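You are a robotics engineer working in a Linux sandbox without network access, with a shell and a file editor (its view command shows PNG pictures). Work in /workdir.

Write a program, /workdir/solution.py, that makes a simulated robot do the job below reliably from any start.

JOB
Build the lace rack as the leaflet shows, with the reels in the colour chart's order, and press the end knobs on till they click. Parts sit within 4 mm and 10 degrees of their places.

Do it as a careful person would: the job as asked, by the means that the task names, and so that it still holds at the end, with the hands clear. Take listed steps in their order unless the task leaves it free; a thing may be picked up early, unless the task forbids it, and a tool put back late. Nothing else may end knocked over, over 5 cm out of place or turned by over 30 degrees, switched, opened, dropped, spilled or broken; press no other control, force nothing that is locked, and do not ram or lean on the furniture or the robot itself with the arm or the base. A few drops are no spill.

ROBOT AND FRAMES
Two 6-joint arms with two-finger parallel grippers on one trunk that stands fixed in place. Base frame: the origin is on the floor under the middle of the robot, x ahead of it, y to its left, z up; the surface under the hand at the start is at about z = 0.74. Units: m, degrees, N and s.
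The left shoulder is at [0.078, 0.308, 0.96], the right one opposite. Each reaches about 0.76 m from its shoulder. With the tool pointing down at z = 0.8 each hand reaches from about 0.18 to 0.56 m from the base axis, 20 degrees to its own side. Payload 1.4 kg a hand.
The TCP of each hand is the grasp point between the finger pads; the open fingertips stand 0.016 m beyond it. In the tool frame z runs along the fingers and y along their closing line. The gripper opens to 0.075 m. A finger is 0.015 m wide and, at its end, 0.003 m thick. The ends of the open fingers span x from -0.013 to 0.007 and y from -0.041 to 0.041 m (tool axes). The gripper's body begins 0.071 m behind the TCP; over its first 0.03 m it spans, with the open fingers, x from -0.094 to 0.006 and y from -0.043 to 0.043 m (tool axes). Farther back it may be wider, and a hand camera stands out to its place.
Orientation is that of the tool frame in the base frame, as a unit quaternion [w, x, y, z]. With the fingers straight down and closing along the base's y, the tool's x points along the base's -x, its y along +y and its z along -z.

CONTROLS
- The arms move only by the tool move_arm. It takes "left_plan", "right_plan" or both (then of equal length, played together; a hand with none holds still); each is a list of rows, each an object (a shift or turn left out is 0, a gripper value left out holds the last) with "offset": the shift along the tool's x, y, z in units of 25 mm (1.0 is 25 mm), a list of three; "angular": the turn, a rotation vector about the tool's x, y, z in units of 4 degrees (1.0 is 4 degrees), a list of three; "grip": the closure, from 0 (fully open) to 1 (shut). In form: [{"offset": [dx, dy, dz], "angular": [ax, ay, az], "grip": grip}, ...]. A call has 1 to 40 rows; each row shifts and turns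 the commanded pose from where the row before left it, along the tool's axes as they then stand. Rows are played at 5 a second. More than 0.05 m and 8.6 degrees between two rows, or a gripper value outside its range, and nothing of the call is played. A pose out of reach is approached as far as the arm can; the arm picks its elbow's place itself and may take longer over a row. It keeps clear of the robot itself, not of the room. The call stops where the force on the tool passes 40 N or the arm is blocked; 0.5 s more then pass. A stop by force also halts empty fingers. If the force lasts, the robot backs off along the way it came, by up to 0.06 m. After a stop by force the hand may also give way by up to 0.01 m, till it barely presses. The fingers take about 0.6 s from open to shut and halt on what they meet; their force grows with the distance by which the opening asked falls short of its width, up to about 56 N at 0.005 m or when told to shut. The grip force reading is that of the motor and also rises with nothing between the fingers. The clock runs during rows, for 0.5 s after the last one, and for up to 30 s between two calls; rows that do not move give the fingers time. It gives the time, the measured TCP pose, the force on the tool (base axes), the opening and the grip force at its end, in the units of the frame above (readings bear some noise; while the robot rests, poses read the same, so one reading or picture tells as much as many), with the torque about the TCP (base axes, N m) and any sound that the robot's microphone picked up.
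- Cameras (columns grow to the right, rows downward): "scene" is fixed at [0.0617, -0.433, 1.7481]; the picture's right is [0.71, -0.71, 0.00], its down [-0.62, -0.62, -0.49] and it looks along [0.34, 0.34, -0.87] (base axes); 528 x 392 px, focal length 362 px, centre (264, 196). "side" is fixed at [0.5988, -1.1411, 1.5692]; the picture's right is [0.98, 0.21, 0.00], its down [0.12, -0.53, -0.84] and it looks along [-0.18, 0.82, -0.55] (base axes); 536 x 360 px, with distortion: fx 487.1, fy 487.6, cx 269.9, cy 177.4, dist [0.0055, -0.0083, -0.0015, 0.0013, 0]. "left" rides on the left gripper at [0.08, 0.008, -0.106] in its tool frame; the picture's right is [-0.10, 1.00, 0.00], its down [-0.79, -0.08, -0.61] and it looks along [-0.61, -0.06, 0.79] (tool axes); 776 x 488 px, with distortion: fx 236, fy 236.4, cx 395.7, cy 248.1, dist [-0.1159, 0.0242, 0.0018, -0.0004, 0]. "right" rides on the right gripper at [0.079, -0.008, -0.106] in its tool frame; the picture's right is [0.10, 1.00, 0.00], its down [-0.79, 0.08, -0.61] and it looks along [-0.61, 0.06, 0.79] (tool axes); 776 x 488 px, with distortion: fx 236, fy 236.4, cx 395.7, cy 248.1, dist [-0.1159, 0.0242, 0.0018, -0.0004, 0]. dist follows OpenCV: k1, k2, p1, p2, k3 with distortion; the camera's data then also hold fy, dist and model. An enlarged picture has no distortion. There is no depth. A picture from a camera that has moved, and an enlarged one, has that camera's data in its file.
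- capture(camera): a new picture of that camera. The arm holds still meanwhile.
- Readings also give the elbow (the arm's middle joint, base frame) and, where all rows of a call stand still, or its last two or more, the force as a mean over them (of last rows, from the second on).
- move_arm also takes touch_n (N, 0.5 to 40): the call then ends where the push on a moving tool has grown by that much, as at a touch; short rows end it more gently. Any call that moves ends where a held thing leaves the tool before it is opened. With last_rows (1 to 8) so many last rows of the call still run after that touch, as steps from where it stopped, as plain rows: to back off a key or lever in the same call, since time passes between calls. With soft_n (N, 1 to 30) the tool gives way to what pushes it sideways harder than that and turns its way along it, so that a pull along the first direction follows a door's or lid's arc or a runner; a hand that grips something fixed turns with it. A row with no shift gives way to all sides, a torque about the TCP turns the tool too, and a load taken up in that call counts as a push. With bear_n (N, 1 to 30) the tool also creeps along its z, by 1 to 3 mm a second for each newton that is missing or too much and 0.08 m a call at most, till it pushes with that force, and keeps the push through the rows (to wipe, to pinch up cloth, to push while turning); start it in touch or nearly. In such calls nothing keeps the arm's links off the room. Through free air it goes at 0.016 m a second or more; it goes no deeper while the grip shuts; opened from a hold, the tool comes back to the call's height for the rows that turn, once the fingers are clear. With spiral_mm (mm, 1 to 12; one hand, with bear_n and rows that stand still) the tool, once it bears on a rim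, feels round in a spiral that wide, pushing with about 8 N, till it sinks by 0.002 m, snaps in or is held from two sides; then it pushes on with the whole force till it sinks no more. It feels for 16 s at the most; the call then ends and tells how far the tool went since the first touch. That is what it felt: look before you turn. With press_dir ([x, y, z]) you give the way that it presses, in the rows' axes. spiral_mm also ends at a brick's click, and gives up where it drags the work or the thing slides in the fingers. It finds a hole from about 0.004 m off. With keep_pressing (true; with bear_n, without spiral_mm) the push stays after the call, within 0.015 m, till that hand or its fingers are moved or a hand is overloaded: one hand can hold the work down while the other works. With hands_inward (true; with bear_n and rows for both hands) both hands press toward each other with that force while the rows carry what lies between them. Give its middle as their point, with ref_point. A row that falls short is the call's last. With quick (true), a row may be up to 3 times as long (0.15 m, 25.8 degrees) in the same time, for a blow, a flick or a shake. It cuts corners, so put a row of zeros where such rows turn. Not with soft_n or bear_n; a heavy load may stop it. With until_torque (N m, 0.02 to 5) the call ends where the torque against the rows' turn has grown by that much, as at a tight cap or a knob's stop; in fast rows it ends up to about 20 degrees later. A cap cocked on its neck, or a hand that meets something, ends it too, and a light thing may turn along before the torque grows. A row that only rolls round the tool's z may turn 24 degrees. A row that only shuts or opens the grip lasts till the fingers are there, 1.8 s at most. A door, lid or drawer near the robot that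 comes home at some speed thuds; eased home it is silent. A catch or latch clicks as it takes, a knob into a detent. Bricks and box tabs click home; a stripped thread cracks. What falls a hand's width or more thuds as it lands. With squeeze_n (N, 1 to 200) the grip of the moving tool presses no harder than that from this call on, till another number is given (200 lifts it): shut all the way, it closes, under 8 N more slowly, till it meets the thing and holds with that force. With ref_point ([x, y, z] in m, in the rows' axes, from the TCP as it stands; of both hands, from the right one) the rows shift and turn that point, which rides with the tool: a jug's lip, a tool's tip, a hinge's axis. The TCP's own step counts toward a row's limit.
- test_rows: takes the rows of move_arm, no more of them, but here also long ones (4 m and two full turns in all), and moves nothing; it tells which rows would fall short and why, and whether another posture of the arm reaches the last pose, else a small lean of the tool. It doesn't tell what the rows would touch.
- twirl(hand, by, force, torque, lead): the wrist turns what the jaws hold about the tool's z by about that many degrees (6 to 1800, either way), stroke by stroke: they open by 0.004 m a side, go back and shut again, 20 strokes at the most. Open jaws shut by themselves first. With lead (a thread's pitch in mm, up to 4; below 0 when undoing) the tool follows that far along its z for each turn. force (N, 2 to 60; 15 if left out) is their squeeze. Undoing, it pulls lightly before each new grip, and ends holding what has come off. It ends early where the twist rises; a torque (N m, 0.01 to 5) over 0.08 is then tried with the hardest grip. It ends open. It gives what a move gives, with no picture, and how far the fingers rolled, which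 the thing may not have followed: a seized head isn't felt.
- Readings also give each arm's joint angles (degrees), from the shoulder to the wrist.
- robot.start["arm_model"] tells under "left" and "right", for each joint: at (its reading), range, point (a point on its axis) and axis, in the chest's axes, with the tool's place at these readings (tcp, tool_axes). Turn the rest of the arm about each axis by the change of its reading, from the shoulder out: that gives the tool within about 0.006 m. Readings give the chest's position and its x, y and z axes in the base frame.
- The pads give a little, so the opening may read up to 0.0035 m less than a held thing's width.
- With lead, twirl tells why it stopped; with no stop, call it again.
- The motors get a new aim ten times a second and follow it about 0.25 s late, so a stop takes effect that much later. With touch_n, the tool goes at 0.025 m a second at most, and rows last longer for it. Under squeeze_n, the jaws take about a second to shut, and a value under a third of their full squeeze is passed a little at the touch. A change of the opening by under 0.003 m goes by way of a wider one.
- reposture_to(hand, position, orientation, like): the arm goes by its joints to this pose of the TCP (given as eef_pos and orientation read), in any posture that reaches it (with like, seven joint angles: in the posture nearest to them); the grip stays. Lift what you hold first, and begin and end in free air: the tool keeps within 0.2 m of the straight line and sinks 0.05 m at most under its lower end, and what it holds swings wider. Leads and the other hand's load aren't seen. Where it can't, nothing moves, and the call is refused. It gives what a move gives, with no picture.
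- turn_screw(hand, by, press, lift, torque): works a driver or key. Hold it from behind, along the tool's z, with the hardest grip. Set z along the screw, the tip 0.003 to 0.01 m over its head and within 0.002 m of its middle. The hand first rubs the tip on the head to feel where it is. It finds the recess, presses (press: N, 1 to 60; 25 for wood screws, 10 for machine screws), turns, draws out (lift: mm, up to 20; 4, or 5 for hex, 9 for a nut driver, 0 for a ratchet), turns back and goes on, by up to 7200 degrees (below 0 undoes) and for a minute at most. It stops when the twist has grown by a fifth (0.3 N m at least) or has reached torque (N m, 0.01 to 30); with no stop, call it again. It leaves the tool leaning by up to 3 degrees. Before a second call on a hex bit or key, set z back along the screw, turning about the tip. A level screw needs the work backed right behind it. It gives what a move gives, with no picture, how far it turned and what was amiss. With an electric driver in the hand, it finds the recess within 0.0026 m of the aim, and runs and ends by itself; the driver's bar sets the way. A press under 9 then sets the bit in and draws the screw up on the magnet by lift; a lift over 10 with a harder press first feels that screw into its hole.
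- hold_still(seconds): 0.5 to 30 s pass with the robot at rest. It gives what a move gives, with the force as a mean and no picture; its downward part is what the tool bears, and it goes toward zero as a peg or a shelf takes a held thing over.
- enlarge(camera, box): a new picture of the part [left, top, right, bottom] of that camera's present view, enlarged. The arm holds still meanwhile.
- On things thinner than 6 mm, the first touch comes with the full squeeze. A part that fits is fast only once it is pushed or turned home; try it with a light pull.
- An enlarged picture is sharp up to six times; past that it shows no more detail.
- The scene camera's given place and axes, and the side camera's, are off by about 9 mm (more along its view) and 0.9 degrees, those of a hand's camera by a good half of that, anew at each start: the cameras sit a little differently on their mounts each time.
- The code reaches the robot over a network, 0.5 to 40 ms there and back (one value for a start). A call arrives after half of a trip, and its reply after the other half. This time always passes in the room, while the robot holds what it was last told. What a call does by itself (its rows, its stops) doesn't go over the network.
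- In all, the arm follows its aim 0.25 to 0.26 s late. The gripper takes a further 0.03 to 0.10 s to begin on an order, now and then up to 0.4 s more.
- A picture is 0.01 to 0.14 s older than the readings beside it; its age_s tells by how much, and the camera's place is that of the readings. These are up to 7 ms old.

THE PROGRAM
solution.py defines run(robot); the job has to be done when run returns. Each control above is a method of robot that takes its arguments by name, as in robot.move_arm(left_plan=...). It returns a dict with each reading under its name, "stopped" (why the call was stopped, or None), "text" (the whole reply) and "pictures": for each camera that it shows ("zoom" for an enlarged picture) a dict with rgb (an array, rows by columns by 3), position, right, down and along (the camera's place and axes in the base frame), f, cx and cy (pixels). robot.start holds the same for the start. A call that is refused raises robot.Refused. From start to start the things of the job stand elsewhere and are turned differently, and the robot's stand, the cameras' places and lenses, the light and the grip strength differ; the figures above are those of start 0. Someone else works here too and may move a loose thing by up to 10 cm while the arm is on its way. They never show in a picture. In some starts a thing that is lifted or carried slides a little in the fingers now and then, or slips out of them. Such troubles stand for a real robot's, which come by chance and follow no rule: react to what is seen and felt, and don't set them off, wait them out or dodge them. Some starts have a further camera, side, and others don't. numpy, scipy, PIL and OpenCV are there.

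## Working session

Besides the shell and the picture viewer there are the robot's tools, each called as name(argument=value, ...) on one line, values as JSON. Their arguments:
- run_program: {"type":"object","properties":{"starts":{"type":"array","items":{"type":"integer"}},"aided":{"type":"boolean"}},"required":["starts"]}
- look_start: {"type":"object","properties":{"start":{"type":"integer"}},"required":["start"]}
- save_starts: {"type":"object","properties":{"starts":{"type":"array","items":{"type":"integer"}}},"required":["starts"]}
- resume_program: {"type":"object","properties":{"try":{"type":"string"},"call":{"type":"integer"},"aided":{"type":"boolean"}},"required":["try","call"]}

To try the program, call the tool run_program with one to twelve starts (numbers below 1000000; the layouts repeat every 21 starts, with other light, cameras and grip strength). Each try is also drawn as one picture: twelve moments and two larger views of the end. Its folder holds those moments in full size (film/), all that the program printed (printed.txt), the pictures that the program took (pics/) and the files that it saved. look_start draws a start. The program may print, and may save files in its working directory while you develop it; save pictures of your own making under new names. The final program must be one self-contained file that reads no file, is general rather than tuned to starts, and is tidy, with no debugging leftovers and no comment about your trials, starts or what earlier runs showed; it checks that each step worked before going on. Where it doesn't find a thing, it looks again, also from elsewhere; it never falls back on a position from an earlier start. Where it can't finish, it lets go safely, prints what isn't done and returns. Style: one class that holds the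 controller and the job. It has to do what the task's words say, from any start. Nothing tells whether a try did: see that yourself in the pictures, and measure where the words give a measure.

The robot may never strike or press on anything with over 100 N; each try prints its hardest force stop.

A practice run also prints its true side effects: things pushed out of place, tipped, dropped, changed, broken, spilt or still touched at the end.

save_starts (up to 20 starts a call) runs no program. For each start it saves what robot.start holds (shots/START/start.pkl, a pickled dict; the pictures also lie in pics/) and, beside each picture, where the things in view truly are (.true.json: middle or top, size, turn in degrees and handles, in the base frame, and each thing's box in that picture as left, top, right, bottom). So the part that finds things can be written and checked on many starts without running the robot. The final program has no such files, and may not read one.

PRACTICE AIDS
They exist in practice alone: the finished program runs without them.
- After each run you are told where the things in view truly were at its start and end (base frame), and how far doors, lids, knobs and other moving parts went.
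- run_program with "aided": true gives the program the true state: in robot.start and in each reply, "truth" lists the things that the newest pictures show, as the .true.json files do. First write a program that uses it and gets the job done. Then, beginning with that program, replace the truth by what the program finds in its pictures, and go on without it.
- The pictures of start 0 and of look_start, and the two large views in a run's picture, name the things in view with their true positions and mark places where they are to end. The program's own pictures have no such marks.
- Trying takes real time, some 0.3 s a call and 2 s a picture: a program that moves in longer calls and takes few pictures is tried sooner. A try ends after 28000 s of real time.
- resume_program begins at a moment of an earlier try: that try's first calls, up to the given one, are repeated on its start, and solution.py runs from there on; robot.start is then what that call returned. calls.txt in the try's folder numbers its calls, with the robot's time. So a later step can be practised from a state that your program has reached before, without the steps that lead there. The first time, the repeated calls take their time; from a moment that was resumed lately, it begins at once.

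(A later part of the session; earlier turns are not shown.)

```bash
cd /workdir/dev; sed -n 315,408p src/10_geom.py; cat src/20_belief.py
```

```text
    """A board of these half sizes with rails, and with a content's solids and some of its edges in each cradle."""
    edges = [np.c_[mark[:, :3] + cradle, mark[:, 3:]] for cradle in cradles for mark in marks]
    for out, along, half, span in ((X, Y, length, width), (-X, Y, length, width), (Y, X, width, length),
                                   (-Y, X, width, length)):
        for z, other in ((6, Z), (0, -Z)):
            edges.append(straight(out * half - along * span + z * Z, out * half + along * span + z * Z, out, other,
                                  int(span / 4)))
    return shape(edges, [box((-length, length), (-width, width), (0, 6)), *rails], rim(length, width),
                 contents=[moved(each, pose(cradle)) for cradle in cradles for each in content.solids])


def deck_shape():
    """The beam on which the robot's arms stand."""
    edges = [straight((161, -430, z), (161, 430, z), X, face, 90) for z, face in ((858, Z), (792, -Z))]
    skin = lattice([161], np.arange(-400, 401, 50), (792, 858))
    return shape(edges, [box((-200, 161), (-460, 460), (792, 858))], skin)


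def knob_shape():
    edges, cylinders = turned([(-10.5, 7.5), (-6.5, 11.3), (10.5, 11.3)], 28, [0])
    edges += [circle(x, 11.3, (0, 1), (0, 1), 20, 0) for x in (-0.2, 1.4)] + [circle(10.5, 4.8, (1, 0), (1, 0), 16, 0)]
    return shape(edges, [drum(-8.5, 10.5, 11)], hoops((-10.5, 10.5), 11.3), cylinders, 0.1)


@lru_cache(maxsize=64)
def finger_shape(width):
    """The fingers' outline as their own camera sees it, with the solids of the whole gripper."""
    edges, solids, skin, face = [], [box((-96, 7), (-62, 62), (-300, -59))], [], X - Z
    inner = ((16, -6, 3), (4, -16, 5), (-11, -27, 7.7), (-38, -45, 19.5), (-66, -90, 28))
    for side in (1, -1):
        def at(x, y, z):
            return x, side * (width / MM / 2 + y), z

        for a, b, count in (((6, 0.3, 16), (6, 3.07, 16), 4), ((6, 3.07, 16), (9.3, 5.9, -15.4), 14),
                            ((9.3, 5.9, -15.4), (12.6, 12.4, -40), 16), ((6, 0.3, 16), (-4.8, 0.3, 16), 5),
                            ((-4.8, 0.3, 16), (-16, 0.3, 4), 6), ((-16, 0.3, 4), (-26.5, 0.3, -12), 8),
                            ((-26.5, 0.3, -12), (-39.2, 0.3, -32), 10)):
            edges.append(straight(at(*a), at(*b), face, face, count, 0))
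        for pair in zip(inner, inner[1:]):
            solids.append(solid([at(x, y, z) for z, far, thick in pair for x in (6, far) for y in (0, thick)]))
        for z in np.linspace(16, -66, 10):
            far, thick = (np.interp(-z, [-row[0] for row in inner], [row[k] for row in inner]) for k in (1, 2))
            skin += [at(x, y, z) for x in np.linspace(6, far, 4) for y in (0, thick)]
    body = lattice(np.linspace(-94, 6, 6), np.linspace(-43, 43, 5), (-71, -101))
    camera = np.vstack([lattice((66, 94), (-20, 0, 20), (-120, -92)), lattice((25, 45), [0], [-104])])
    return shape(edges, solids, np.vstack([np.array(skin) * MM, body, camera]))


SHAPES = {'deck': deck_shape(), 'base': base_shape(), 'upright': upright_shape(), **dict.fromkeys(RODS, rod_shape()),
          **dict.fromkeys(REELS, reel_shape()), **dict.fromkeys(KNOBS, knob_shape()),
          'reel tray': tray_shape(116, 136.5, [box((-106, 106), (-116, 116), (0, 13))], CRADLES['reel tray'],
                                  reel_shape(), [circle(x, 29, (x, 0), (0, 1), 14) for x in (-9, 9)]),
          'rod tray': tray_shape(60, 87, [box((x, x + 10), (y - half, y + half), (0, top)) for x in (-28, 40)
                                          for y, half, top in ((0, 77, 20), (-55, 9, 25), (0, 9, 25), (55, 9, 25))],
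                                 CRADLES['rod tray'], rod_shape(),
                                 [straight((-48, y, 0), (65, y, 0), Z, Z, 8, 0) for y in (-4, 4)]
                                 + [straight((-65, y, 0), (-49, y, 0), Z, Z, 8, 0) for y in (-10.5, 10.5)]
                                 + [circle(x, 10, (x + 57, 0), (0, 1), 30) for x in (-65, -49)])}
TABLE_TOP = np.array([box((-500, 1500), (-1500, 1500), (0, TABLE / MM))])
FINISHED_RACK = np.array([box((-80, 66), (y - 38, y + 38), (0, z + 42)) for _, y, z in HOLES / MM])


def distance(points, solids):
    """How far each point lies outside the nearest solid, at the least."""
    return (solids[..., :3] @ points.T + solids[..., 3:]).max(1).min(0, initial=1)


def room(hand, tool, points, solids):
    """How far an arm, and these points that ride with its tool, stay from the solids."""
    return min(distance(apply(tool, points), solids).min(), distance(limbs(hand, tool), solids).min() - BALL)


def hidden(points, eye, solids):
    """Which points have a solid between them and the eye."""
    start = solids[..., :3] @ points.T + solids[..., 3:]
    rate = (solids[..., :3] @ eye + solids[..., 3])[..., None] - start
    cut = -start / np.where(np.abs(rate) < 1e-12, 1e-12, rate)
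    enter, leave = np.where(rate < 0, cut, 0).max(1), np.where(rate < 0, 1, cut).min(1)
    return (np.minimum(leave, 1) > np.maximum(enter, 0)).any(0)


# ---------------------------------------------------------------- pictures

def project(view, points):
    """The pixels of points in the camera's axes; points out of the view go to (-1, -1)."""
    depth = np.maximum(points[..., 2], 0.01)
    x, y = points[..., 0] / depth, points[..., 1] / depth
    k1, k2, p1, p2, k3 = view.dist
    square = np.minimum(x * x + y * y, 6)
    gain = 1 + square * (k1 + square * (k2 + square * k3))
    u = view.fx * (x * gain + 2 * p1 * x * y + p2 * (square + 2 * x * x)) + view.cx
    v = view.fy * (y * gain + 2 * p2 * x * y + p1 * (square + 2 * y * y)) + view.cy
    height, width = view.rgb.shape[:2]
    inside = (points[..., 2] > 0.02) & (square < 5) & (u > 2) & (u < width - 3) & (v > 2) & (v < height - 3)
class LaceRack:
    """The controller and the job."""

    # Each arm's share of the filter, with how far off it may be at first.
    ERRORS = {'joints': np.array([1.2, 1.2, 1.2, 3, 3, 3]) * DEG, 'sag': np.array([0, 0.02, 0.03, 0.06, 0.06, 0]),
              'stand': np.full(3, 3 * MM), 'tool': spread((2, 2, 2), 0.5), 'wobble': spread(1.2, 0.3),
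              'camera': spread((4, 4, 7), 0.5)}

    def __init__(self, robot):
        self.robot, self.rng = robot, np.random.default_rng(0)
        self.slots, sizes = {}, []
        shares = [((hand, kind), size) for hand in SIDE for kind, size in self.ERRORS.items()]
        for key, size in shares + [(name, np.zeros(6)) for name in SHAPES]:
            self.slots[key] = slice(len(sizes), len(sizes) + len(size))
            sizes += list(size)
        self.state, self.cover = np.zeros(len(sizes)), np.diag(np.square(sizes))
        self.parent, self.local, self.known, self.fallen, self.arms = {}, {}, set(), {}, {}
        for hand in SIDE:
            tool, picture = self.read_tool(robot.start, hand), robot.start['pictures'][hand]
            self.arms[hand] = SimpleNamespace(
                joints=inverse(hand, tool), command=tool, width=OPEN, held=None, sense=np.zeros(6),
                lead=np.array([-LAG, LAG]), push=np.zeros(6), mount=inv(tool) @ self.read_camera(picture),
                lens=self.make_view(hand, picture), table=None, shut=False, origin=None, way_out=None, blocked=[])
        self.steadied, self.heard, self.edge, self.planned, self.hints = None, '', None, TABLE_TOP[:0], []
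        self.put('deck', None, np.eye(4), spread((10, 1, 1.5), (0.2, 0.01, 1)), pose((0.16, 0, 0.82)))

    # ------------------------------------------------------------ what is where

    @staticmethod
    def read_tool(reply, hand):
        w, *axis = unit(np.array(reply[hand + '_orientation'], float))
        return pose(reply[hand + '_eef_pos'], np.eye(3) + 2 * w * skew(axis) + 2 * skew(axis) @ skew(axis))

    @staticmethod
    def read_camera(picture):
        left, _, right = np.linalg.svd(np.array([picture['right'], picture['down'], picture['along']]).T)
        return pose(picture['position'], left @ right)

    def error(self, hand, kind):
        return self.state[self.slots[hand, kind]]

    def chain(self, name):
        """The true pose of a hand, of (hand, 'camera') or of a part, and how it moves with the filter's state."""
        if name is None:
            return np.eye(4), np.zeros((6, len(self.state)))
        if name in SIDE:
            joints = self.arms[name].joints
            lever = self.levers(name, joints)
            flange, motion = forward(name, joints + self.error(name, 'joints') + lever * self.error(name, 'sag'))
            rates = np.zeros((6, len(self.state)))
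            rates[:, self.slots[name, 'joints']], rates[:, self.slots[name, 'sag']] = motion, motion * lever
            rates[:3, self.slots[name, 'stand']] = flange[:3, :3].T
            rates[:, self.slots[name, 'tool']] = rates[:, self.slots[name, 'wobble']] = np.eye(6)
            tool = nudge(self.error(name, 'tool') + self.error(name, 'wobble'))
            return pose(self.error(name, 'stand')) @ flange @ tool, rates
        parent, local = (self.parent[name], self.local[name]) if name in SHAPES else (name[0], self.arms[name[0]].mount)
        frame, rates = self.chain(parent)
        local = local @ nudge(self.state[self.slots[name]])
        rates = seen_from(local) @ rates
        rates[:, self.slots[name]] = np.eye(6)
        return frame @ local, rates

    @staticmethod
    def levers(hand, joints):
        tool, motion = forward(hand, joints)
        return tool[2, :3] @ motion[:3]

    def where(self, name, seen_by=None):
        return inv(self.chain(seen_by)[0]) @ self.chain(name)[0]

    def joints_for(self, hand, tool):
        """The joint readings at which the tool truly has this pose."""
        offset = nudge(self.error(hand, 'tool') + self.error(hand, 'wobble'))
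        flange = pose(-self.error(hand, 'stand')) @ tool @ inv(offset)
        joints = inverse(hand, flange) - self.error(hand, 'joints')
        return joints - self.levers(hand, joints) * self.error(hand, 'sag')

    def tool_at(self, hand, joints):
        """The true pose of the tool at these joint readings."""
        true = joints + self.error(hand, 'joints') + self.levers(hand, joints) * self.error(hand, 'sag')
        return (pose(self.error(hand, 'stand')) @ forward(hand, true)[0]
                @ nudge(self.error(hand, 'tool') + self.error(hand, 'wobble')))

    def put(self, name, parent, local, doubt, axes=None):
        """Starts a part's estimate afresh: on the table (parent None), in a hand or on another part."""
        slot = self.slots[name]
        self.parent[name], self.local[name] = parent, local
        self.state[slot] = self.cover[slot] = self.cover[:, slot] = 0
        self.known.add(name)
        self.loosen(name, doubt, axes)

    def lose(self, name):
        """Notes that a part is not where it was thought to be, and gives up the step."""
        self.known.discard(name)
        raise Trouble('the %s is not where it was' % name)

    def attach(self, name, parent, nominal=None, kept=np.ones(6)):
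        """Hands a part over to a new parent. In all but the kept motions it takes the nominal pose there."""
        placed, rates = self.relative(name, parent)
        local = placed if nominal is None else nudge(kept * gap(np.eye(4), placed @ inv(nominal))) @ nominal
        change, slot = np.eye(len(self.state)), self.slots[name]
        change[slot] = seen_from(local) * kept @ seen_from(inv(placed)) @ rates
        self.parent[name], self.local[name], self.state[slot] = parent, local, 0
        self.cover = change @ self.cover @ change.T

    def loosen(self, key, doubt, axes=None):
        """Adds doubt to an estimate, in its own axes or in those given."""
        root = np.diag(doubt) if axes is None else seen_from(inv(axes) @ self.where(key)) * doubt
        self.cover[self.slots[key], self.slots[key]] += root @ root.T

    def take_joints(self, hand, joints):
        """Notes a new reading. The play in the joints forgets itself as the arm moves."""
        arm, slot = self.arms[hand], self.slots[hand, 'wobble']
        kept = np.exp(-np.maximum(np.abs(joints - arm.joints) - 0.15 * DEG, 0).sum() / (25 * DEG))
        self.state[slot] *= kept
        self.cover[slot] *= kept
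        self.cover[:, slot] *= kept
        self.loosen((hand, 'wobble'), self.ERRORS['wobble'] * np.sqrt(1 - kept ** 2))
        arm.joints = joints

    def solids(self, leave_out=()):
        """The solids of all known parts but those left out, in the base frame."""
        found = [moved(SHAPES[name].solids, self.where(name)) for name in sorted(self.known - set(leave_out))]
        return np.vstack(found + [self.planned])

    def obstacles(self, leave_out=(), spare=0):
        """The table, and the known parts with some room to spare round them."""
        return np.vstack([self.solids(leave_out) - [0, 0, 0, spare], TABLE_TOP])

    @contextmanager
    def foreseeing(self, way):
        """Counts the finished rack among the obstacles, at the end of the base's way if one is given."""
        self.planned = TABLE_TOP[:0] if way is None else moved(FINISHED_RACK, on_table(way[-1]))
        yield
        self.planned = TABLE_TOP[:0]

    def outline(self, names):
        """Points on the skin of those of these parts that are known."""
        return np.vstack([apply(self.where(name), SHAPES[name].skin) for name in names if name in self.known]
                         + [np.zeros((0, 3))])

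    def hand_solids(self, hand):
        return moved(finger_shape(self.arms[hand].width).solids, self.where(hand))

    # ------------------------------------------------------------ measuring

    @staticmethod
    def make_view(hand, picture):
        return SimpleNamespace(hand=hand, rgb=picture['rgb'], fx=picture['f'], fy=picture.get('fy', picture['f']),
                               cx=picture['cx'], cy=picture['cy'], dist=picture.get('dist', np.zeros(5)), blurred={})

    def window(self, hand, points, border=12):
        """The part of a hand's view that shows these points, or None where that is most of it."""
        lens = self.arms[hand].lens
        pixels = project(lens, apply(inv(self.where((hand, 'camera'))), points))
        pixels, size = pixels[pixels[:, 0] > 0], np.array(lens.rgb.shape[1::-1])
        part = max(((np.ptp(pixels, axis=0) + 2 * border) / size).max(), 1 / 5) if len(pixels) else 1
        if part > 0.6:
            return None
        corner = np.clip((pixels.min(0) + pixels.max(0) - part * size) / 2, 0, (1 - part) * size)
        return [int(v) for v in np.r_[corner, corner + part * size]]

    def picture(self, hand, window=None):
        """A picture from a hand's camera, enlarged if a window is given."""
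        arm = self.arms[hand]
        if window:
            picture = self.robot.enlarge(camera=hand, box=window)['pictures']['zoom']
        else:
            picture = self.robot.capture(camera=hand)['pictures'][hand]
        self.take_joints(hand, inverse(hand, self.read_camera(picture) @ inv(arm.mount)))
        view = self.make_view(hand, picture)
        view.joints, view.width = arm.joints, arm.width
        return view

    def in_front(self, view, leave_out=()):
        """All that may hide a part, in the camera's axes."""
        hands = [self.hand_solids(hand) - [0, 0, 0, 1.5 * MM] for hand in SIDE]
        parts = self.solids(leave_out) + [0, 0, 0, 0.3 * MM]
        return moved(np.vstack(hands + [parts]), inv(self.where((view.hand, 'camera'))))

    def relative(self, name, seen_by):
        """A pose in another's axes, and how it moves with the filter's state."""
        (frame, rates), (origin, origin_rates) = self.chain(name), self.chain(seen_by)
        placed = inv(origin) @ frame
        return placed, rates - seen_from(placed) @ origin_rates

    def match(self, view, name):
        """Fits a part's edges, or the hand's own fingers, to a picture without changing the estimate."""
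        own = name in SIDE
        placed, rates = self.relative(name, (view.hand, 'camera'))
        noise = np.diag(spread(0.25, 0.12) ** 2)
        fit = fit_edges(view, finger_shape(self.arms[name].width) if own else SHAPES[name], placed,
                        rates @ self.cover @ rates.T + noise, None if own else self.in_front(view, [name]), self.rng)
        if fit:
            fit.name, fit.camera, fit.noise = name, (view.hand, 'camera'), noise
        return fit

    def accept(self, fit):
        """Updates the filter with a fit."""
        before = self.state.copy()
        for _ in range(3):
            placed, rates = self.relative(fit.name, fit.camera)
            shared = self.cover @ rates.T
            gain = shared @ inv(np.eye(6) + fit.information @ (rates @ shared + fit.noise))
            miss = gap(placed, fit.pose) + rates @ (self.state - before)
            self.state = before + gain @ (fit.information @ miss + fit.pull)
        self.cover = self.cover - gain @ fit.information @ shared.T
        self.cover = (self.cover + self.cover.T) / 2

    def allow_shift(self, name):
        """Adds the doubt by which a part may have slid in the fingers, or shifted where it lies."""
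        parent = self.parent[name]
        if parent in SIDE:
            self.loosen(name, spread((4, 0.5, 4), (2, 9, 2)), self.where(parent))
        elif parent == 'base':
            self.loosen(name, spread((2, 2, 0.5), (0.3, 2.5, 0.7)))
        elif parent == 'upright':
            self.loosen(name, spread((4, 0.5, 1), (0.1, 2, 1)), self.where(parent) @ pose(HOLES[RODS.index(name)]))
        elif parent in RODS:
            self.loosen(name, spread((4, 1.5, 1.5), 3))
        else:
            self.loosen(name, spread((6, 6, 3), (0.5, 0.5, 3)), pose(self.where(name)[:3, 3]))

    def measure(self, view, name, least=0.45):
        """Measures a part in a picture, and tells whether it is there. A held or ill-fitting one may have shifted."""
        fit = self.match(view, name)
        if not fit:
            return False
        support, parent = fit.support * (fit.surprise < 4), self.parent.get(name)
        # Seen along the fingers, the tip of a held rod is easily mistaken for an edge behind it.
        if name in SHAPES and (support < 0.55 or parent in SIDE) and not (name in RODS and parent == view.hand):
            cover, rays = self.cover.copy(), unit(apply(self.where(name, fit.camera), SHAPES[name].skin))
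            self.allow_shift(name)
            wider = self.match(view, name) or fit
            aside = norm(np.cross(rays, apply(wider.pose, SHAPES[name].skin)), axis=1).max()
            if wider.support > max(least + 0.05, support + 0.14) and (aside > 1.5 * MM or support < least):
                self.note('  SHIFTED', name, parent)
                fit = wider
            else:
                self.cover = cover
        good = fit.support >= least and fit.surprise < 6
        if good:
            self.accept(fit)
        return good

    def close_up(self, hand, names, border=12):
        points = np.vstack([apply(self.where(name), SHAPES[name].edges[:, :3]) for name in names])
        return self.picture(hand, self.window(hand, points, border))

    def check_hold(self, hand):
        """Looks closely at a held part, which may have slid in the fingers."""
        name = self.arms[hand].held
        for border in (18, 35, 60):
            if self.measure(self.close_up(hand, [name], border), name):
                return
            self.note('  UNSEEN IN HAND', name)
            self.loosen(name, spread((7, 0.5, 7), (2, 14, 2)), self.where(hand))
        raise Trouble('the %s does not sit well in the fingers' % name)

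    def look(self, hand, names, points=None):
        """Takes a picture, enlarged on the points or else on the parts, and returns the parts that it confirms."""
        view = self.close_up(hand, names) if points is None else self.picture(hand, self.window(hand, points))
        return [name for name in names if self.measure(view, name)]
```

```bash
cd /workdir/dev; cat src/30_motion.py; sed -n 1,300p src/50_job.py
```

```text
    # ------------------------------------------------------------ moving

    def send(self, **plans):
        """Plays rows for one hand or both, and returns the reply."""
        count = max(len(rows) for rows in plans.values())
        for first in range(0, count, 40):
            reply = self.robot.move_arm(**{hand + '_plan': (rows + [{}] * count)[first:min(first + 40, count)]
                                           for hand, rows in plans.items()})
            self.heard += ' '.join(line for line in reply['text'].splitlines() if 'heard' in line)
            short = 'out of reach' in reply['text']
            for hand in SIDE if reply['stopped'] else plans:
                arm, tool = self.arms[hand], self.read_tool(reply, hand)
                self.take_joints(hand, inverse(hand, tool))
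                arm.width = min(reply[hand + '_grip_width'], OPEN)
                if (reply['stopped'] or short) and hand in plans:
                    self.note('RESYNC', hand, arm.joints / DEG, (inverse(hand, arm.command) - arm.joints) / DEG)
                    off = np.abs(inverse(hand, arm.command) - arm.joints).max()
                    arm.command, arm.sense, arm.push = tool, np.zeros(6), np.zeros(6)
                    if reply['stopped']:
                        self.avoid(hand)
                    else:
                        self.restart(hand, reply)
                        if off > 4 * DEG and count > 1:
                            raise Trouble('the %s hand falls short of its aim' % hand)
                if arm.held and arm.width < 2 * MM:
                    raise Trouble('the %s has slipped from the fingers' % arm.held)
            if reply['stopped']:
                raise Trouble('the arm stopped: %s' % reply['stopped'])
        return reply

    def avoid(self, hand):
        """Notes that a hand has run into something, so that it comes otherwise next time."""
        self.arms[hand].blocked.append(self.where(hand))
        self.arms[hand].lead = np.array([-LAG, LAG])

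    def restart(self, hand, reply):
        """Makes the pose that was read the commanded one, after the robot has not followed its rows."""
        try:
            self.robot.reposture_to(hand=hand, position=reply[hand + '_eef_pos'],
                                    orientation=reply[hand + '_orientation'], like=reply[hand + '_joint angles'])
        except self.robot.Refused as refusal:
            print('the command of the %s hand is not set anew: %s' % (hand, refusal))

    def rows_along(self, hand, path, push):
        """The rows that lead the joints along a path, allowing for their friction and the load.

        The tool's push on what it touches changes evenly to the given force, which a torque may follow.
        """
        arm = self.arms[hand]
        anchor, rows, push = arm.joints, [], np.r_[push, np.zeros(6)][:6]
        weight = SHAPES[arm.held].weight if arm.held else 0
        middle = apply(self.where(arm.held, hand), SHAPES[arm.held].middle) if arm.held else np.zeros(3)
        for i, joints in enumerate(path):
            moving = np.abs(joints - anchor) > 0.08 * DEG
            arm.sense, anchor = np.where(moving, np.sign(joints - anchor), arm.sense), np.where(moving, joints, anchor)
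            tool, motion = forward(hand, joints)
            force, torque = (arm.push + (push - arm.push) * (i + 1) / len(path)).reshape(2, 3) @ tool[:3, :3]
            load = weight * tool[2, :3]
            lead = arm.lead.mean(0) + arm.sense * (arm.lead[1] - arm.lead[0]) / 2
            aim = joints + lead + motion.T @ np.r_[force + load, torque + np.cross(middle, load)] / STIFFNESS
            rows += self.rows_to(hand, forward(hand, np.clip(aim, LOWEST - 3 * DEG, HIGHEST + 3 * DEG))[0])
        arm.push = push
        return rows

    def play(self, hand, path, push=None):
        """Follows a path of the joints. With no push given it lies in free air, where the friction is learnt."""
        arm = self.arms[hand]
        stirred = np.abs(np.array(path) - arm.joints).max(0) > 0.08 * DEG
        reply = self.send(**{hand: self.rows_along(hand, path, 0 if push is None else push)})
        if push is None:
            miss = np.clip(path[-1] - arm.joints, -1.5 * DEG, 1.5 * DEG) * stirred
            arm.lead += miss * np.where(arm.sense == [[-1], [1]], 0.7, 0.35)
            half = np.clip((arm.lead[1] - arm.lead[0]) / 2, 0.5 * LAG, 1.4 * LAG)
            arm.lead = np.clip(arm.lead.mean(0), -3 * DEG, 3 * DEG) + np.array([-half, half])
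        return reply

    def rows_to(self, hand, goal):
        arm = self.arms[hand]
        step = gap(arm.command, goal)
        count = int(max(norm(step[:3]) / 0.048, norm(step[3:]) / (8.3 * DEG))) + 1
        arm.command = goal
        return [{'offset': [float(v) for v in step[:3] @ pose(turn=step[3:] * i / count)[:3, :3] / count / 0.025],
                 'angular': [float(v) for v in step[3:] / count / (4 * DEG)]} for i in range(count)]

    def line(self, hand, goal, pace=15 * MM, push=None):
        """Moves the tool straight to a pose, by about pace a row."""
        start = self.where(hand)
        step = gap(start, goal)
        count = int(max(norm(step[:3]), 0.2 * norm(step[3:])) / pace) + 2
        path = [self.joints_for(hand, start @ nudge(step * part)) for part in eased(count)]
        return self.play(hand, np.clip(path, LOWEST - 2 * DEG, HIGHEST + 2 * DEG), push)

    def settle(self, hand, goal, within=1.5 * MM):
        """Corrects until the tool is at its goal, but does not press on what holds it back."""
        miss = np.inf
        for _ in range(4):
            before, miss = miss, norm(gap(self.where(hand), goal)[:3])
            if miss < within:
                break
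            if miss > max(0.8 * before, 6 * MM):
                self.avoid(hand)
                raise Trouble('something holds the %s hand back' % hand)
            self.play(hand, [self.joints_for(hand, goal)])

    def grip(self, hand, width):
        """Opens the fingers to a width, or shuts them with 0, and returns the width that they have then."""
        self.arms[hand].shut = not width
        self.send(**{hand: [{'grip': float(1 - min(width / OPEN, 1))}]})
        return self.arms[hand].width

    def skin(self, hand, width=None):
        """Points on the hand and on what it holds, in the tool's axes."""
        arm = self.arms[hand]
        points = finger_shape(arm.width if width is None else width).skin
        return np.vstack([points, apply(self.where(arm.held, hand), SHAPES[arm.held].skin)]) if arm.held else points

    def travel(self, hand, goal, pace=28 * MM):
        """Goes by the joints to a pose or to joint angles, arching over whatever stands in the way."""
        arm = self.arms[hand]
        start, end = arm.joints, np.clip(goal if goal.ndim == 1 else self.joints_for(hand, goal), LOWEST, HIGHEST)
        points, solids = self.skin(hand), np.vstack([self.obstacles([arm.held]), self.hand_solids(OTHER[hand])])

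        def free(joints):
            return room(hand, self.tool_at(hand, joints), points, solids)

        def way(parts, lift):
            rise = np.minimum(1, 5 * np.minimum(parts, 1 - parts))
            across = np.clip((parts - 0.08) / 0.84, 0, 1) if lift else parts
            path = start + across[:, None] * (end - start)
            path[:, 1] -= lift * DEG * np.sin(rise * np.pi / 2)
            return path

        parts = np.linspace(0, 1, 21)
        wanted = np.minimum(25 * MM, np.minimum(free(start) + 0.1 * parts, free(end) + 0.1 * (1 - parts)) - 2 * MM)
        best = -np.inf, 0
        for lift in (0, 6, 12, 18, 25, 32):
            best = max(best, (min(free(joints) - need for joints, need in zip(way(parts, lift), wanted)), -lift))
            if best[0] >= 0:
                break
        tools = [forward(hand, joints)[0] for joints in way(parts, -best[1])]
        steps = np.array([gap(a, b) for a, b in zip(tools, tools[1:])])
        length = np.r_[0, np.cumsum(np.maximum(norm(steps[:, :3], axis=1), 0.28 * norm(steps[:, 3:], axis=1)) + 1e-6)]
        count = int(length[-1] / pace) + 3
        self.play(hand, way(np.interp(eased(count) * length[-1], length, parts), -best[1]))
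        if np.abs(end - arm.joints).max() > 3 * DEG:
            self.note('ASTRAY', hand, (end - arm.joints) / DEG)
            arm.command, arm.lead = forward(hand, arm.joints)[0], np.array([-LAG, LAG])
            self.play(hand, [end])

    def park(self, hand):
        rest = np.array([25 * SIDE[hand], -8, 100, 76, 0, 25 * SIDE[hand]]) * DEG
        if np.abs(self.arms[hand].joints - rest).max() > 5 * DEG:
            self.travel(hand, rest)

    # ------------------------------------------------------------ taking and letting go

    def note(self, *words):
        pass

    def attempt(self, title, step, *arguments):
        """Does a step and tells whether it worked. If not, it prints why."""
        try:
            step(*arguments)
        except (Trouble, self.robot.Refused) as trouble:
            print('%s: %s' % (title, trouble))
            self.note('TROUBLE', title, trouble)
            return False
        return True

    def ease(self, hand, tool, points, solids, spare=0):
        """How comfortable a tool pose is: below 0 it is out of reach or hits something."""
        joints = self.joints_for(hand, tool)
        reach = free = leeway(joints) / 15
        if reach > -0.6:
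            # The robot keeps off its own deck by its readings, not by where the hand truly is.
            as_read = distance(apply(forward(hand, joints)[0], points), SHAPES['deck'].solids).min() - 2 * MM
            free = min(room(hand, tool, points, solids), as_read - spare) / (8 * MM)
        tried = sum(norm(gap(tool, stop) * [1, 1, 1, 0.3, 0.3, 0.3]) < 0.09 for stop in self.arms[hand].blocked)
        return min(reach, free, 1) * (1.2 + 0.15 * min(abs(reach), 2) - 0.4 * tool[2, 2]) - 0.4 * tried

    def best_turn(self, hand, name, frames, hold, width, touching=(), spare=0):
        """The turn of a part in itself with which a hold is easiest at all these poses, and its ease."""
        points, solids = finger_shape(width).skin, self.obstacles([name, *touching], spare)
        eases = [min(self.ease(hand, frame @ turn @ hold, points, solids, spare) for frame in frames)
                 for turn in turns(name)]
        return turns(name)[int(np.argmax(eases))], max(eases)

    def best_hold(self, hand, name, options, frame=None):
        """The ease, tool pose and width of the first hold that is easy on a part, or else of the easiest."""
        frame, found = self.where(name) if frame is None else frame, []
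        for hold, width in options:
            turn, ease = self.best_turn(hand, name, [frame, above(frame, 65 * MM)], hold, opening(width * MM))
            found.append((ease, turn @ hold, width * MM))
            if ease > 0.9:
                break
        return max(found, key=lambda each: each[0])

    def look_wider(self, hand, name):
        """Looks once more for a part that has not shown at its place, and else counts it as lost."""
        self.note('  LOOK WIDER', name)
        self.allow_shift(name)
        view = self.close_up(hand, [name], 30)
        if not self.measure(view, name, 0.5):
            self.lose(name)
        if name in REELS:
            self.check_colour(view, name)

    def take(self, hand, name, grasp, width):
        """Comes down on a part, looking twice, and shuts the fingers on it."""
        self.grip(hand, opening(width))
        self.travel(hand, approach(self.where(name), grasp, 65 * MM))
        view = self.close_up(hand, [name])
        if name in RODS and self.head_shows_at_tip(name, self.where(name), [view]):
            self.lose(name)
        seen = self.measure(view, name)
        if name in KNOBS + REELS and not seen or name in KNOBS and name in self.fallen:
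            self.check_lie(view, name)
        if not seen:
            self.look_wider(hand, name)
        elif name in REELS:
            self.check_colour(view, name)
        self.line(hand, approach(self.where(name), grasp, 25 * MM))
        if not self.look(hand, [name]):
            self.look_wider(hand, name)
        self.line(hand, self.where(name) @ grasp, 8 * MM)
        self.settle(hand, self.where(name) @ grasp, within=2 * MM)
        self.note('at grasp', name, gap(self.where(name) @ grasp, self.where(hand)))
        if abs(self.grip(hand, 0) - width + MM) > 4.5 * MM:
            self.note('BAD WIDTH', self.arms[hand].width)
            self.lose(name)

    def pick(self, hand, name, options=None):
        """Takes a part and lifts it."""
        arm = self.arms[hand]
        if name not in self.known:
            self.search(name)
        ease, grasp, width = self.best_hold(hand, name, options or holds(name))
        self.note('PICK', name, hand, ease)
        if ease < (-0.2 if name in self.fallen else -0.5):
            self.known.discard(name)
            raise Trouble('the %s hand cannot get at the %s' % (hand, name))
        self.take(hand, name, grasp, width)
        arm.held, arm.origin = name, self.where(name)
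        self.attach(name, hand, inv(grasp), np.array([1, 0, 1, 0, 1, 0]))
        self.loosen(name, spread((1, 0.5, 1), (1.5, 2.5, 1.5)), self.where(hand))
        self.line(hand, above(self.where(name), 45 * MM) @ self.where(hand, name), 10 * MM)
        self.check_hold(hand)

    def tool_for(self, hand, parent, local):
        """The tool pose that puts the held part at a pose in a parent's axes."""
        return self.where(parent) @ local @ self.where(hand, self.arms[hand].held)

    def turn_for(self, hand, parent, places, touching=(), spare=0):
        """The turn of the held part in itself that is easiest for the arm at these places, and its ease."""
        arm = self.arms[hand]
        frames = [self.where(parent) @ place for place in places]
        return self.best_turn(hand, arm.held, frames, self.where(hand, arm.held), arm.width, touching, spare)

    def let_go(self, hand, parent, doubt, more=20 * MM):
        """Opens the fingers by so much, and leaves the held part to a parent."""
        arm = self.arms[hand]
        name, arm.held, arm.way_out = arm.held, None, None
        self.attach(name, parent)
        self.loosen(name, doubt)
        self.grip(hand, arm.width + more)

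    def withdraw(self, hand, far=45 * MM):
        """Draws an empty hand back along its fingers."""
        if hand == 'left':
            self.steadied = None
        if self.arms[hand].shut:
            self.grip(hand, self.arms[hand].width + 20 * MM)
        self.line(hand, self.where(hand) @ pose(-far * Z))

    def set_down(self, hand, frame, spare=0):
        """Puts what a hand holds down at this pose."""
        name = self.arms[hand].held
        turn = self.turn_for(hand, None, [frame, above(frame, 45 * MM)], spare=spare)[0]
        self.travel(hand, self.tool_for(hand, None, above(frame, 45 * MM) @ turn))
        self.look(hand, ['base', name])
        self.lead_to(hand, None, pose(-2 * MM * Z) @ frame @ turn, push=0)
        self.line(hand, self.where(hand), push=0)
        self.let_go(hand, None, spread(1, 1))
        self.put(name, None, frame, spread((3, 3, 0.5), (0.2, 0.2, 2)), pose(frame[:3, 3]))
        self.line(hand, above(frame, 50 * MM) @ self.where(hand, name))
        if not self.look(hand, [name]):
            self.lose(name)

    def clear_hand(self, hand):
        """Takes a hand out of the work, and puts back what it holds."""
        arm = self.arms[hand]
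        if arm.held and arm.width < 2 * MM:
            self.fallen[arm.held] = arm.origin
            self.known.discard(arm.held)
            self.let_go(hand, None, spread(0, 0))
        if arm.held:
            if arm.way_out is not None:
                self.line(hand, arm.way_out, 8 * MM, 0)
            self.set_down(hand, arm.origin)
        elif self.where(hand)[2, 3] < TABLE + 0.19:
            self.withdraw(hand)

    def clear_hands(self):
        """Clears both hands, and parks those that are empty."""
        for hand in ('right', 'left'):
            self.attempt('clearing the %s hand' % hand, self.clear_hand, hand)
            if not self.arms[hand].held:
                self.attempt('parking the %s hand' % hand, self.park, hand)

    def confirm(self, name, names):
        """Looks at a part on the rack, from other sides if need be. Where it does not show, it counts as fallen."""
        for side in (None, (30, 15), (70, 25), (-5, 25)):
            if side:
                self.note('  UNSEEN', name)
                self.watch('right', self.where(name)[:3, 3], *side, 0.26)
            view = self.close_up('right', names)
            there = [each for each in names
                     if (each not in KNOBS or self.has_finish(view, each)) and self.measure(view, each)]
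            if name in there:
                return
        if name != 'upright':
            self.fallen[name] = self.arms['right'].origin
        self.lose(name)

    def sits_on(self, name, parent):
        return name in self.known and self.parent[name] == parent

    def miss(self, name, parent, local, point=(0, 0, 0)):
        """How far a point of a part is from where the pose local would put it, in the parent's axes."""
        return apply(self.where(name, parent), np.array(point)) - apply(local, np.array(point))

    def lead_to(self, hand, parent, local, pace=8 * MM, push=None):
        """Moves the held part straight to a pose in a parent's axes."""
        tool = self.tool_for(hand, parent, local)
        if leeway(self.joints_for(hand, tool)) < -4:
            raise Trouble('the %s hand cannot bring the %s to its place' % (hand, self.arms[hand].held))
        self.line(hand, tool, pace, push)

    def bring(self, hand, parent, local):
        """Carries the held part to a pose before its place, which is also its way out of there."""
        self.travel(hand, self.tool_for(hand, parent, local))
        self.arms[hand].way_out = self.where(hand)

    def line_up(self, hand, parent, local, point, across, within):
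        """Corrects until the held part's leading point is in line."""
        for _ in range(4):
            self.lead_to(hand, parent, local)
            miss = self.miss(self.arms[hand].held, parent, local, point)
            self.note('  line up', miss / MM)
            if norm(miss * across) < within:
                break

    def circle(self, hand, parent, local, radii):
        """Leads the held part once round a pose for each radius in mm, across the parent's x axis."""
        tools = [self.tool_for(hand, parent, pose(radius * MM * np.array([0, np.cos(angle), np.sin(angle)])) @ local)
                 for radius in radii for angle in np.arange(10) * np.pi / 5]
        self.play(hand, [self.joints_for(hand, tool) for tool in tools], 0)

    def feel_in(self, hand, parent, at, depth, point=(0, 0, 0)):
        """Pushes the held part lightly to a depth in mm, and tells whether it gets there.

        Where it meets a rim instead, it feels round on that in ever wider circles.
        """
        name, found, short = self.arms[hand].held, np.zeros(3), 0
        for radius in (0, 3, 4.5, 6, 7.5, 9):
            if radius:
                self.circle(hand, parent, at(depth - short + 6), [radius])
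                found = self.miss(name, parent, at(0), point) * (Y + Z)
            self.lead_to(hand, parent, pose(found) @ at(depth), 4 * MM, 0)
            short = abs(self.miss(name, parent, at(depth), point)[0]) / MM
            self.note('by joints', depth, radius, found / MM, self.miss(name, parent, at(0), point) / MM)
            if short < 5:
                self.local[name] = self.local[name] @ pose(-found @ at(0)[:3, :3])
                return True
        return False

    # ------------------------------------------------------------ making room

    def place_for_knob(self, hand, wish, way, for_pressing):
        """The ease and pose of a free place for the held knob near a wished one. It stands if the hold allows."""
        name, best = self.arms[hand].held, (-0.5, None)
        stands = self.where(hand, name)[0, 2] > 0.65
        lies = rests(name)[:1] if stands else [spin(Z, yaw) @ rests(name)[1] for yaw in range(0, 360, 30)]
        step = 15 if stands else 30
        places = lattice(np.arange(max(self.edge / MM + 25, 260), 540, step), np.arange(-300, 560, step), [TABLE / MM])
        if way is not None:
            places = places[[room_round_base(way, place[None]).min() > 40 * MM for place in places]]
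        with self.foreseeing(way):
            places = places[distance(places + 3 * MM * Z, self.solids([name])) > 30 * MM]
            places = places[np.argsort(norm(places[:, :2] - wish, axis=1))[:60 if stands else 15]]
            for frame in (pose(place) @ lie for place in places for lie in lies):
                ease = self.turn_for(hand, None, [frame, pose(45 * MM * Z) @ frame], spare=SPARE)[1]
                if for_pressing and ease > best[0]:
                    ease = min(ease, self.best_hold('right', name, pressing_holds(frame), frame)[0])
                best = max(best, (ease, frame), key=lambda each: each[0])
                if ease > 0.9:
                    break
        return best

    def move_knob(self, name, wish, way=None):
        """Puts a knob near a wished place: clear of the base's way, or else where it can be taken for pressing.

        A knob that is held too slantwise for that is left where the hand can take it again from above.
        """
        hand = max(SIDE, key=lambda hand: self.best_hold(hand, name, holds(name))[0])
        self.park(OTHER[hand])
        self.pick(hand, name)
        found = [self.place_for_knob(hand, wish, way, way is None)]
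        if found[0][0] < 0.9 and self.where(hand)[2, 2] > -0.96:
            found.append(self.place_for_knob(hand, (0.36, 0.28 * SIDE[hand]), way, False))
        frame = max(found, key=lambda each: each[0])[1]
        if frame is None:
            raise Trouble('there is no room for the %s' % name)
        self.note('knob to', frame[:2, 3] / MM, len(found), max(f[0] for f in found))
        self.set_down(hand, frame, SPARE)
        self.park(hand)

    def is_in_the_way(self, knob, way):
        """Whether the base would hit a knob, or else the finished rack would keep the hands from it."""
        def ease():
            return max(self.best_hold(hand, knob, holds(knob))[0] for hand in SIDE)

        if knob not in self.known or len(way) > 1:
            return room_round_base(way, self.outline([knob])).min() < 12 * MM
        with self.foreseeing(way):
            later = ease()
        self.note('later', knob, later)
        return later < 0.5 and ease() > later + 0.2

    def drag_base(self, way):
        """Slides the base along a way as far as one grip on its wall allows, bearing a part of its weight."""
        def span(option):
            free = np.array([leeway(self.joints_for(option[0], on_table(spot) @ option[1])) for spot in way] + [0])
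            count = int(np.argmax(free < 8))
            return count + free[:count].min(initial=20) / 21

        def left_to(spot):
            move = spot - spot_of(self.where('base'))
            return np.r_[move[:2], ((move[2] + np.pi) % (2 * np.pi) - np.pi) * radius]

        hand, hold, width = max(((hand, *hold) for hold in holds('base') for hand in SIDE), key=span)
        count, radius, drag = int(span((hand, hold))), 0.11, 6
        if count < 2:
            raise Trouble('the base is out of reach')
        self.note('DRAG', hand, count, len(way))
        self.park(OTHER[hand])
        self.take(hand, 'base', hold, width * MM)
        self.attach('base', hand, inv(hold), np.array([1, 0, 1, 0, 1, 0]))
        try:
            for spot in [*way[2:count - 1:2], way[count - 1], way[count - 1]]:
                move = left_to(spot)
                if norm(move) < 6 * MM:
                    continue
```

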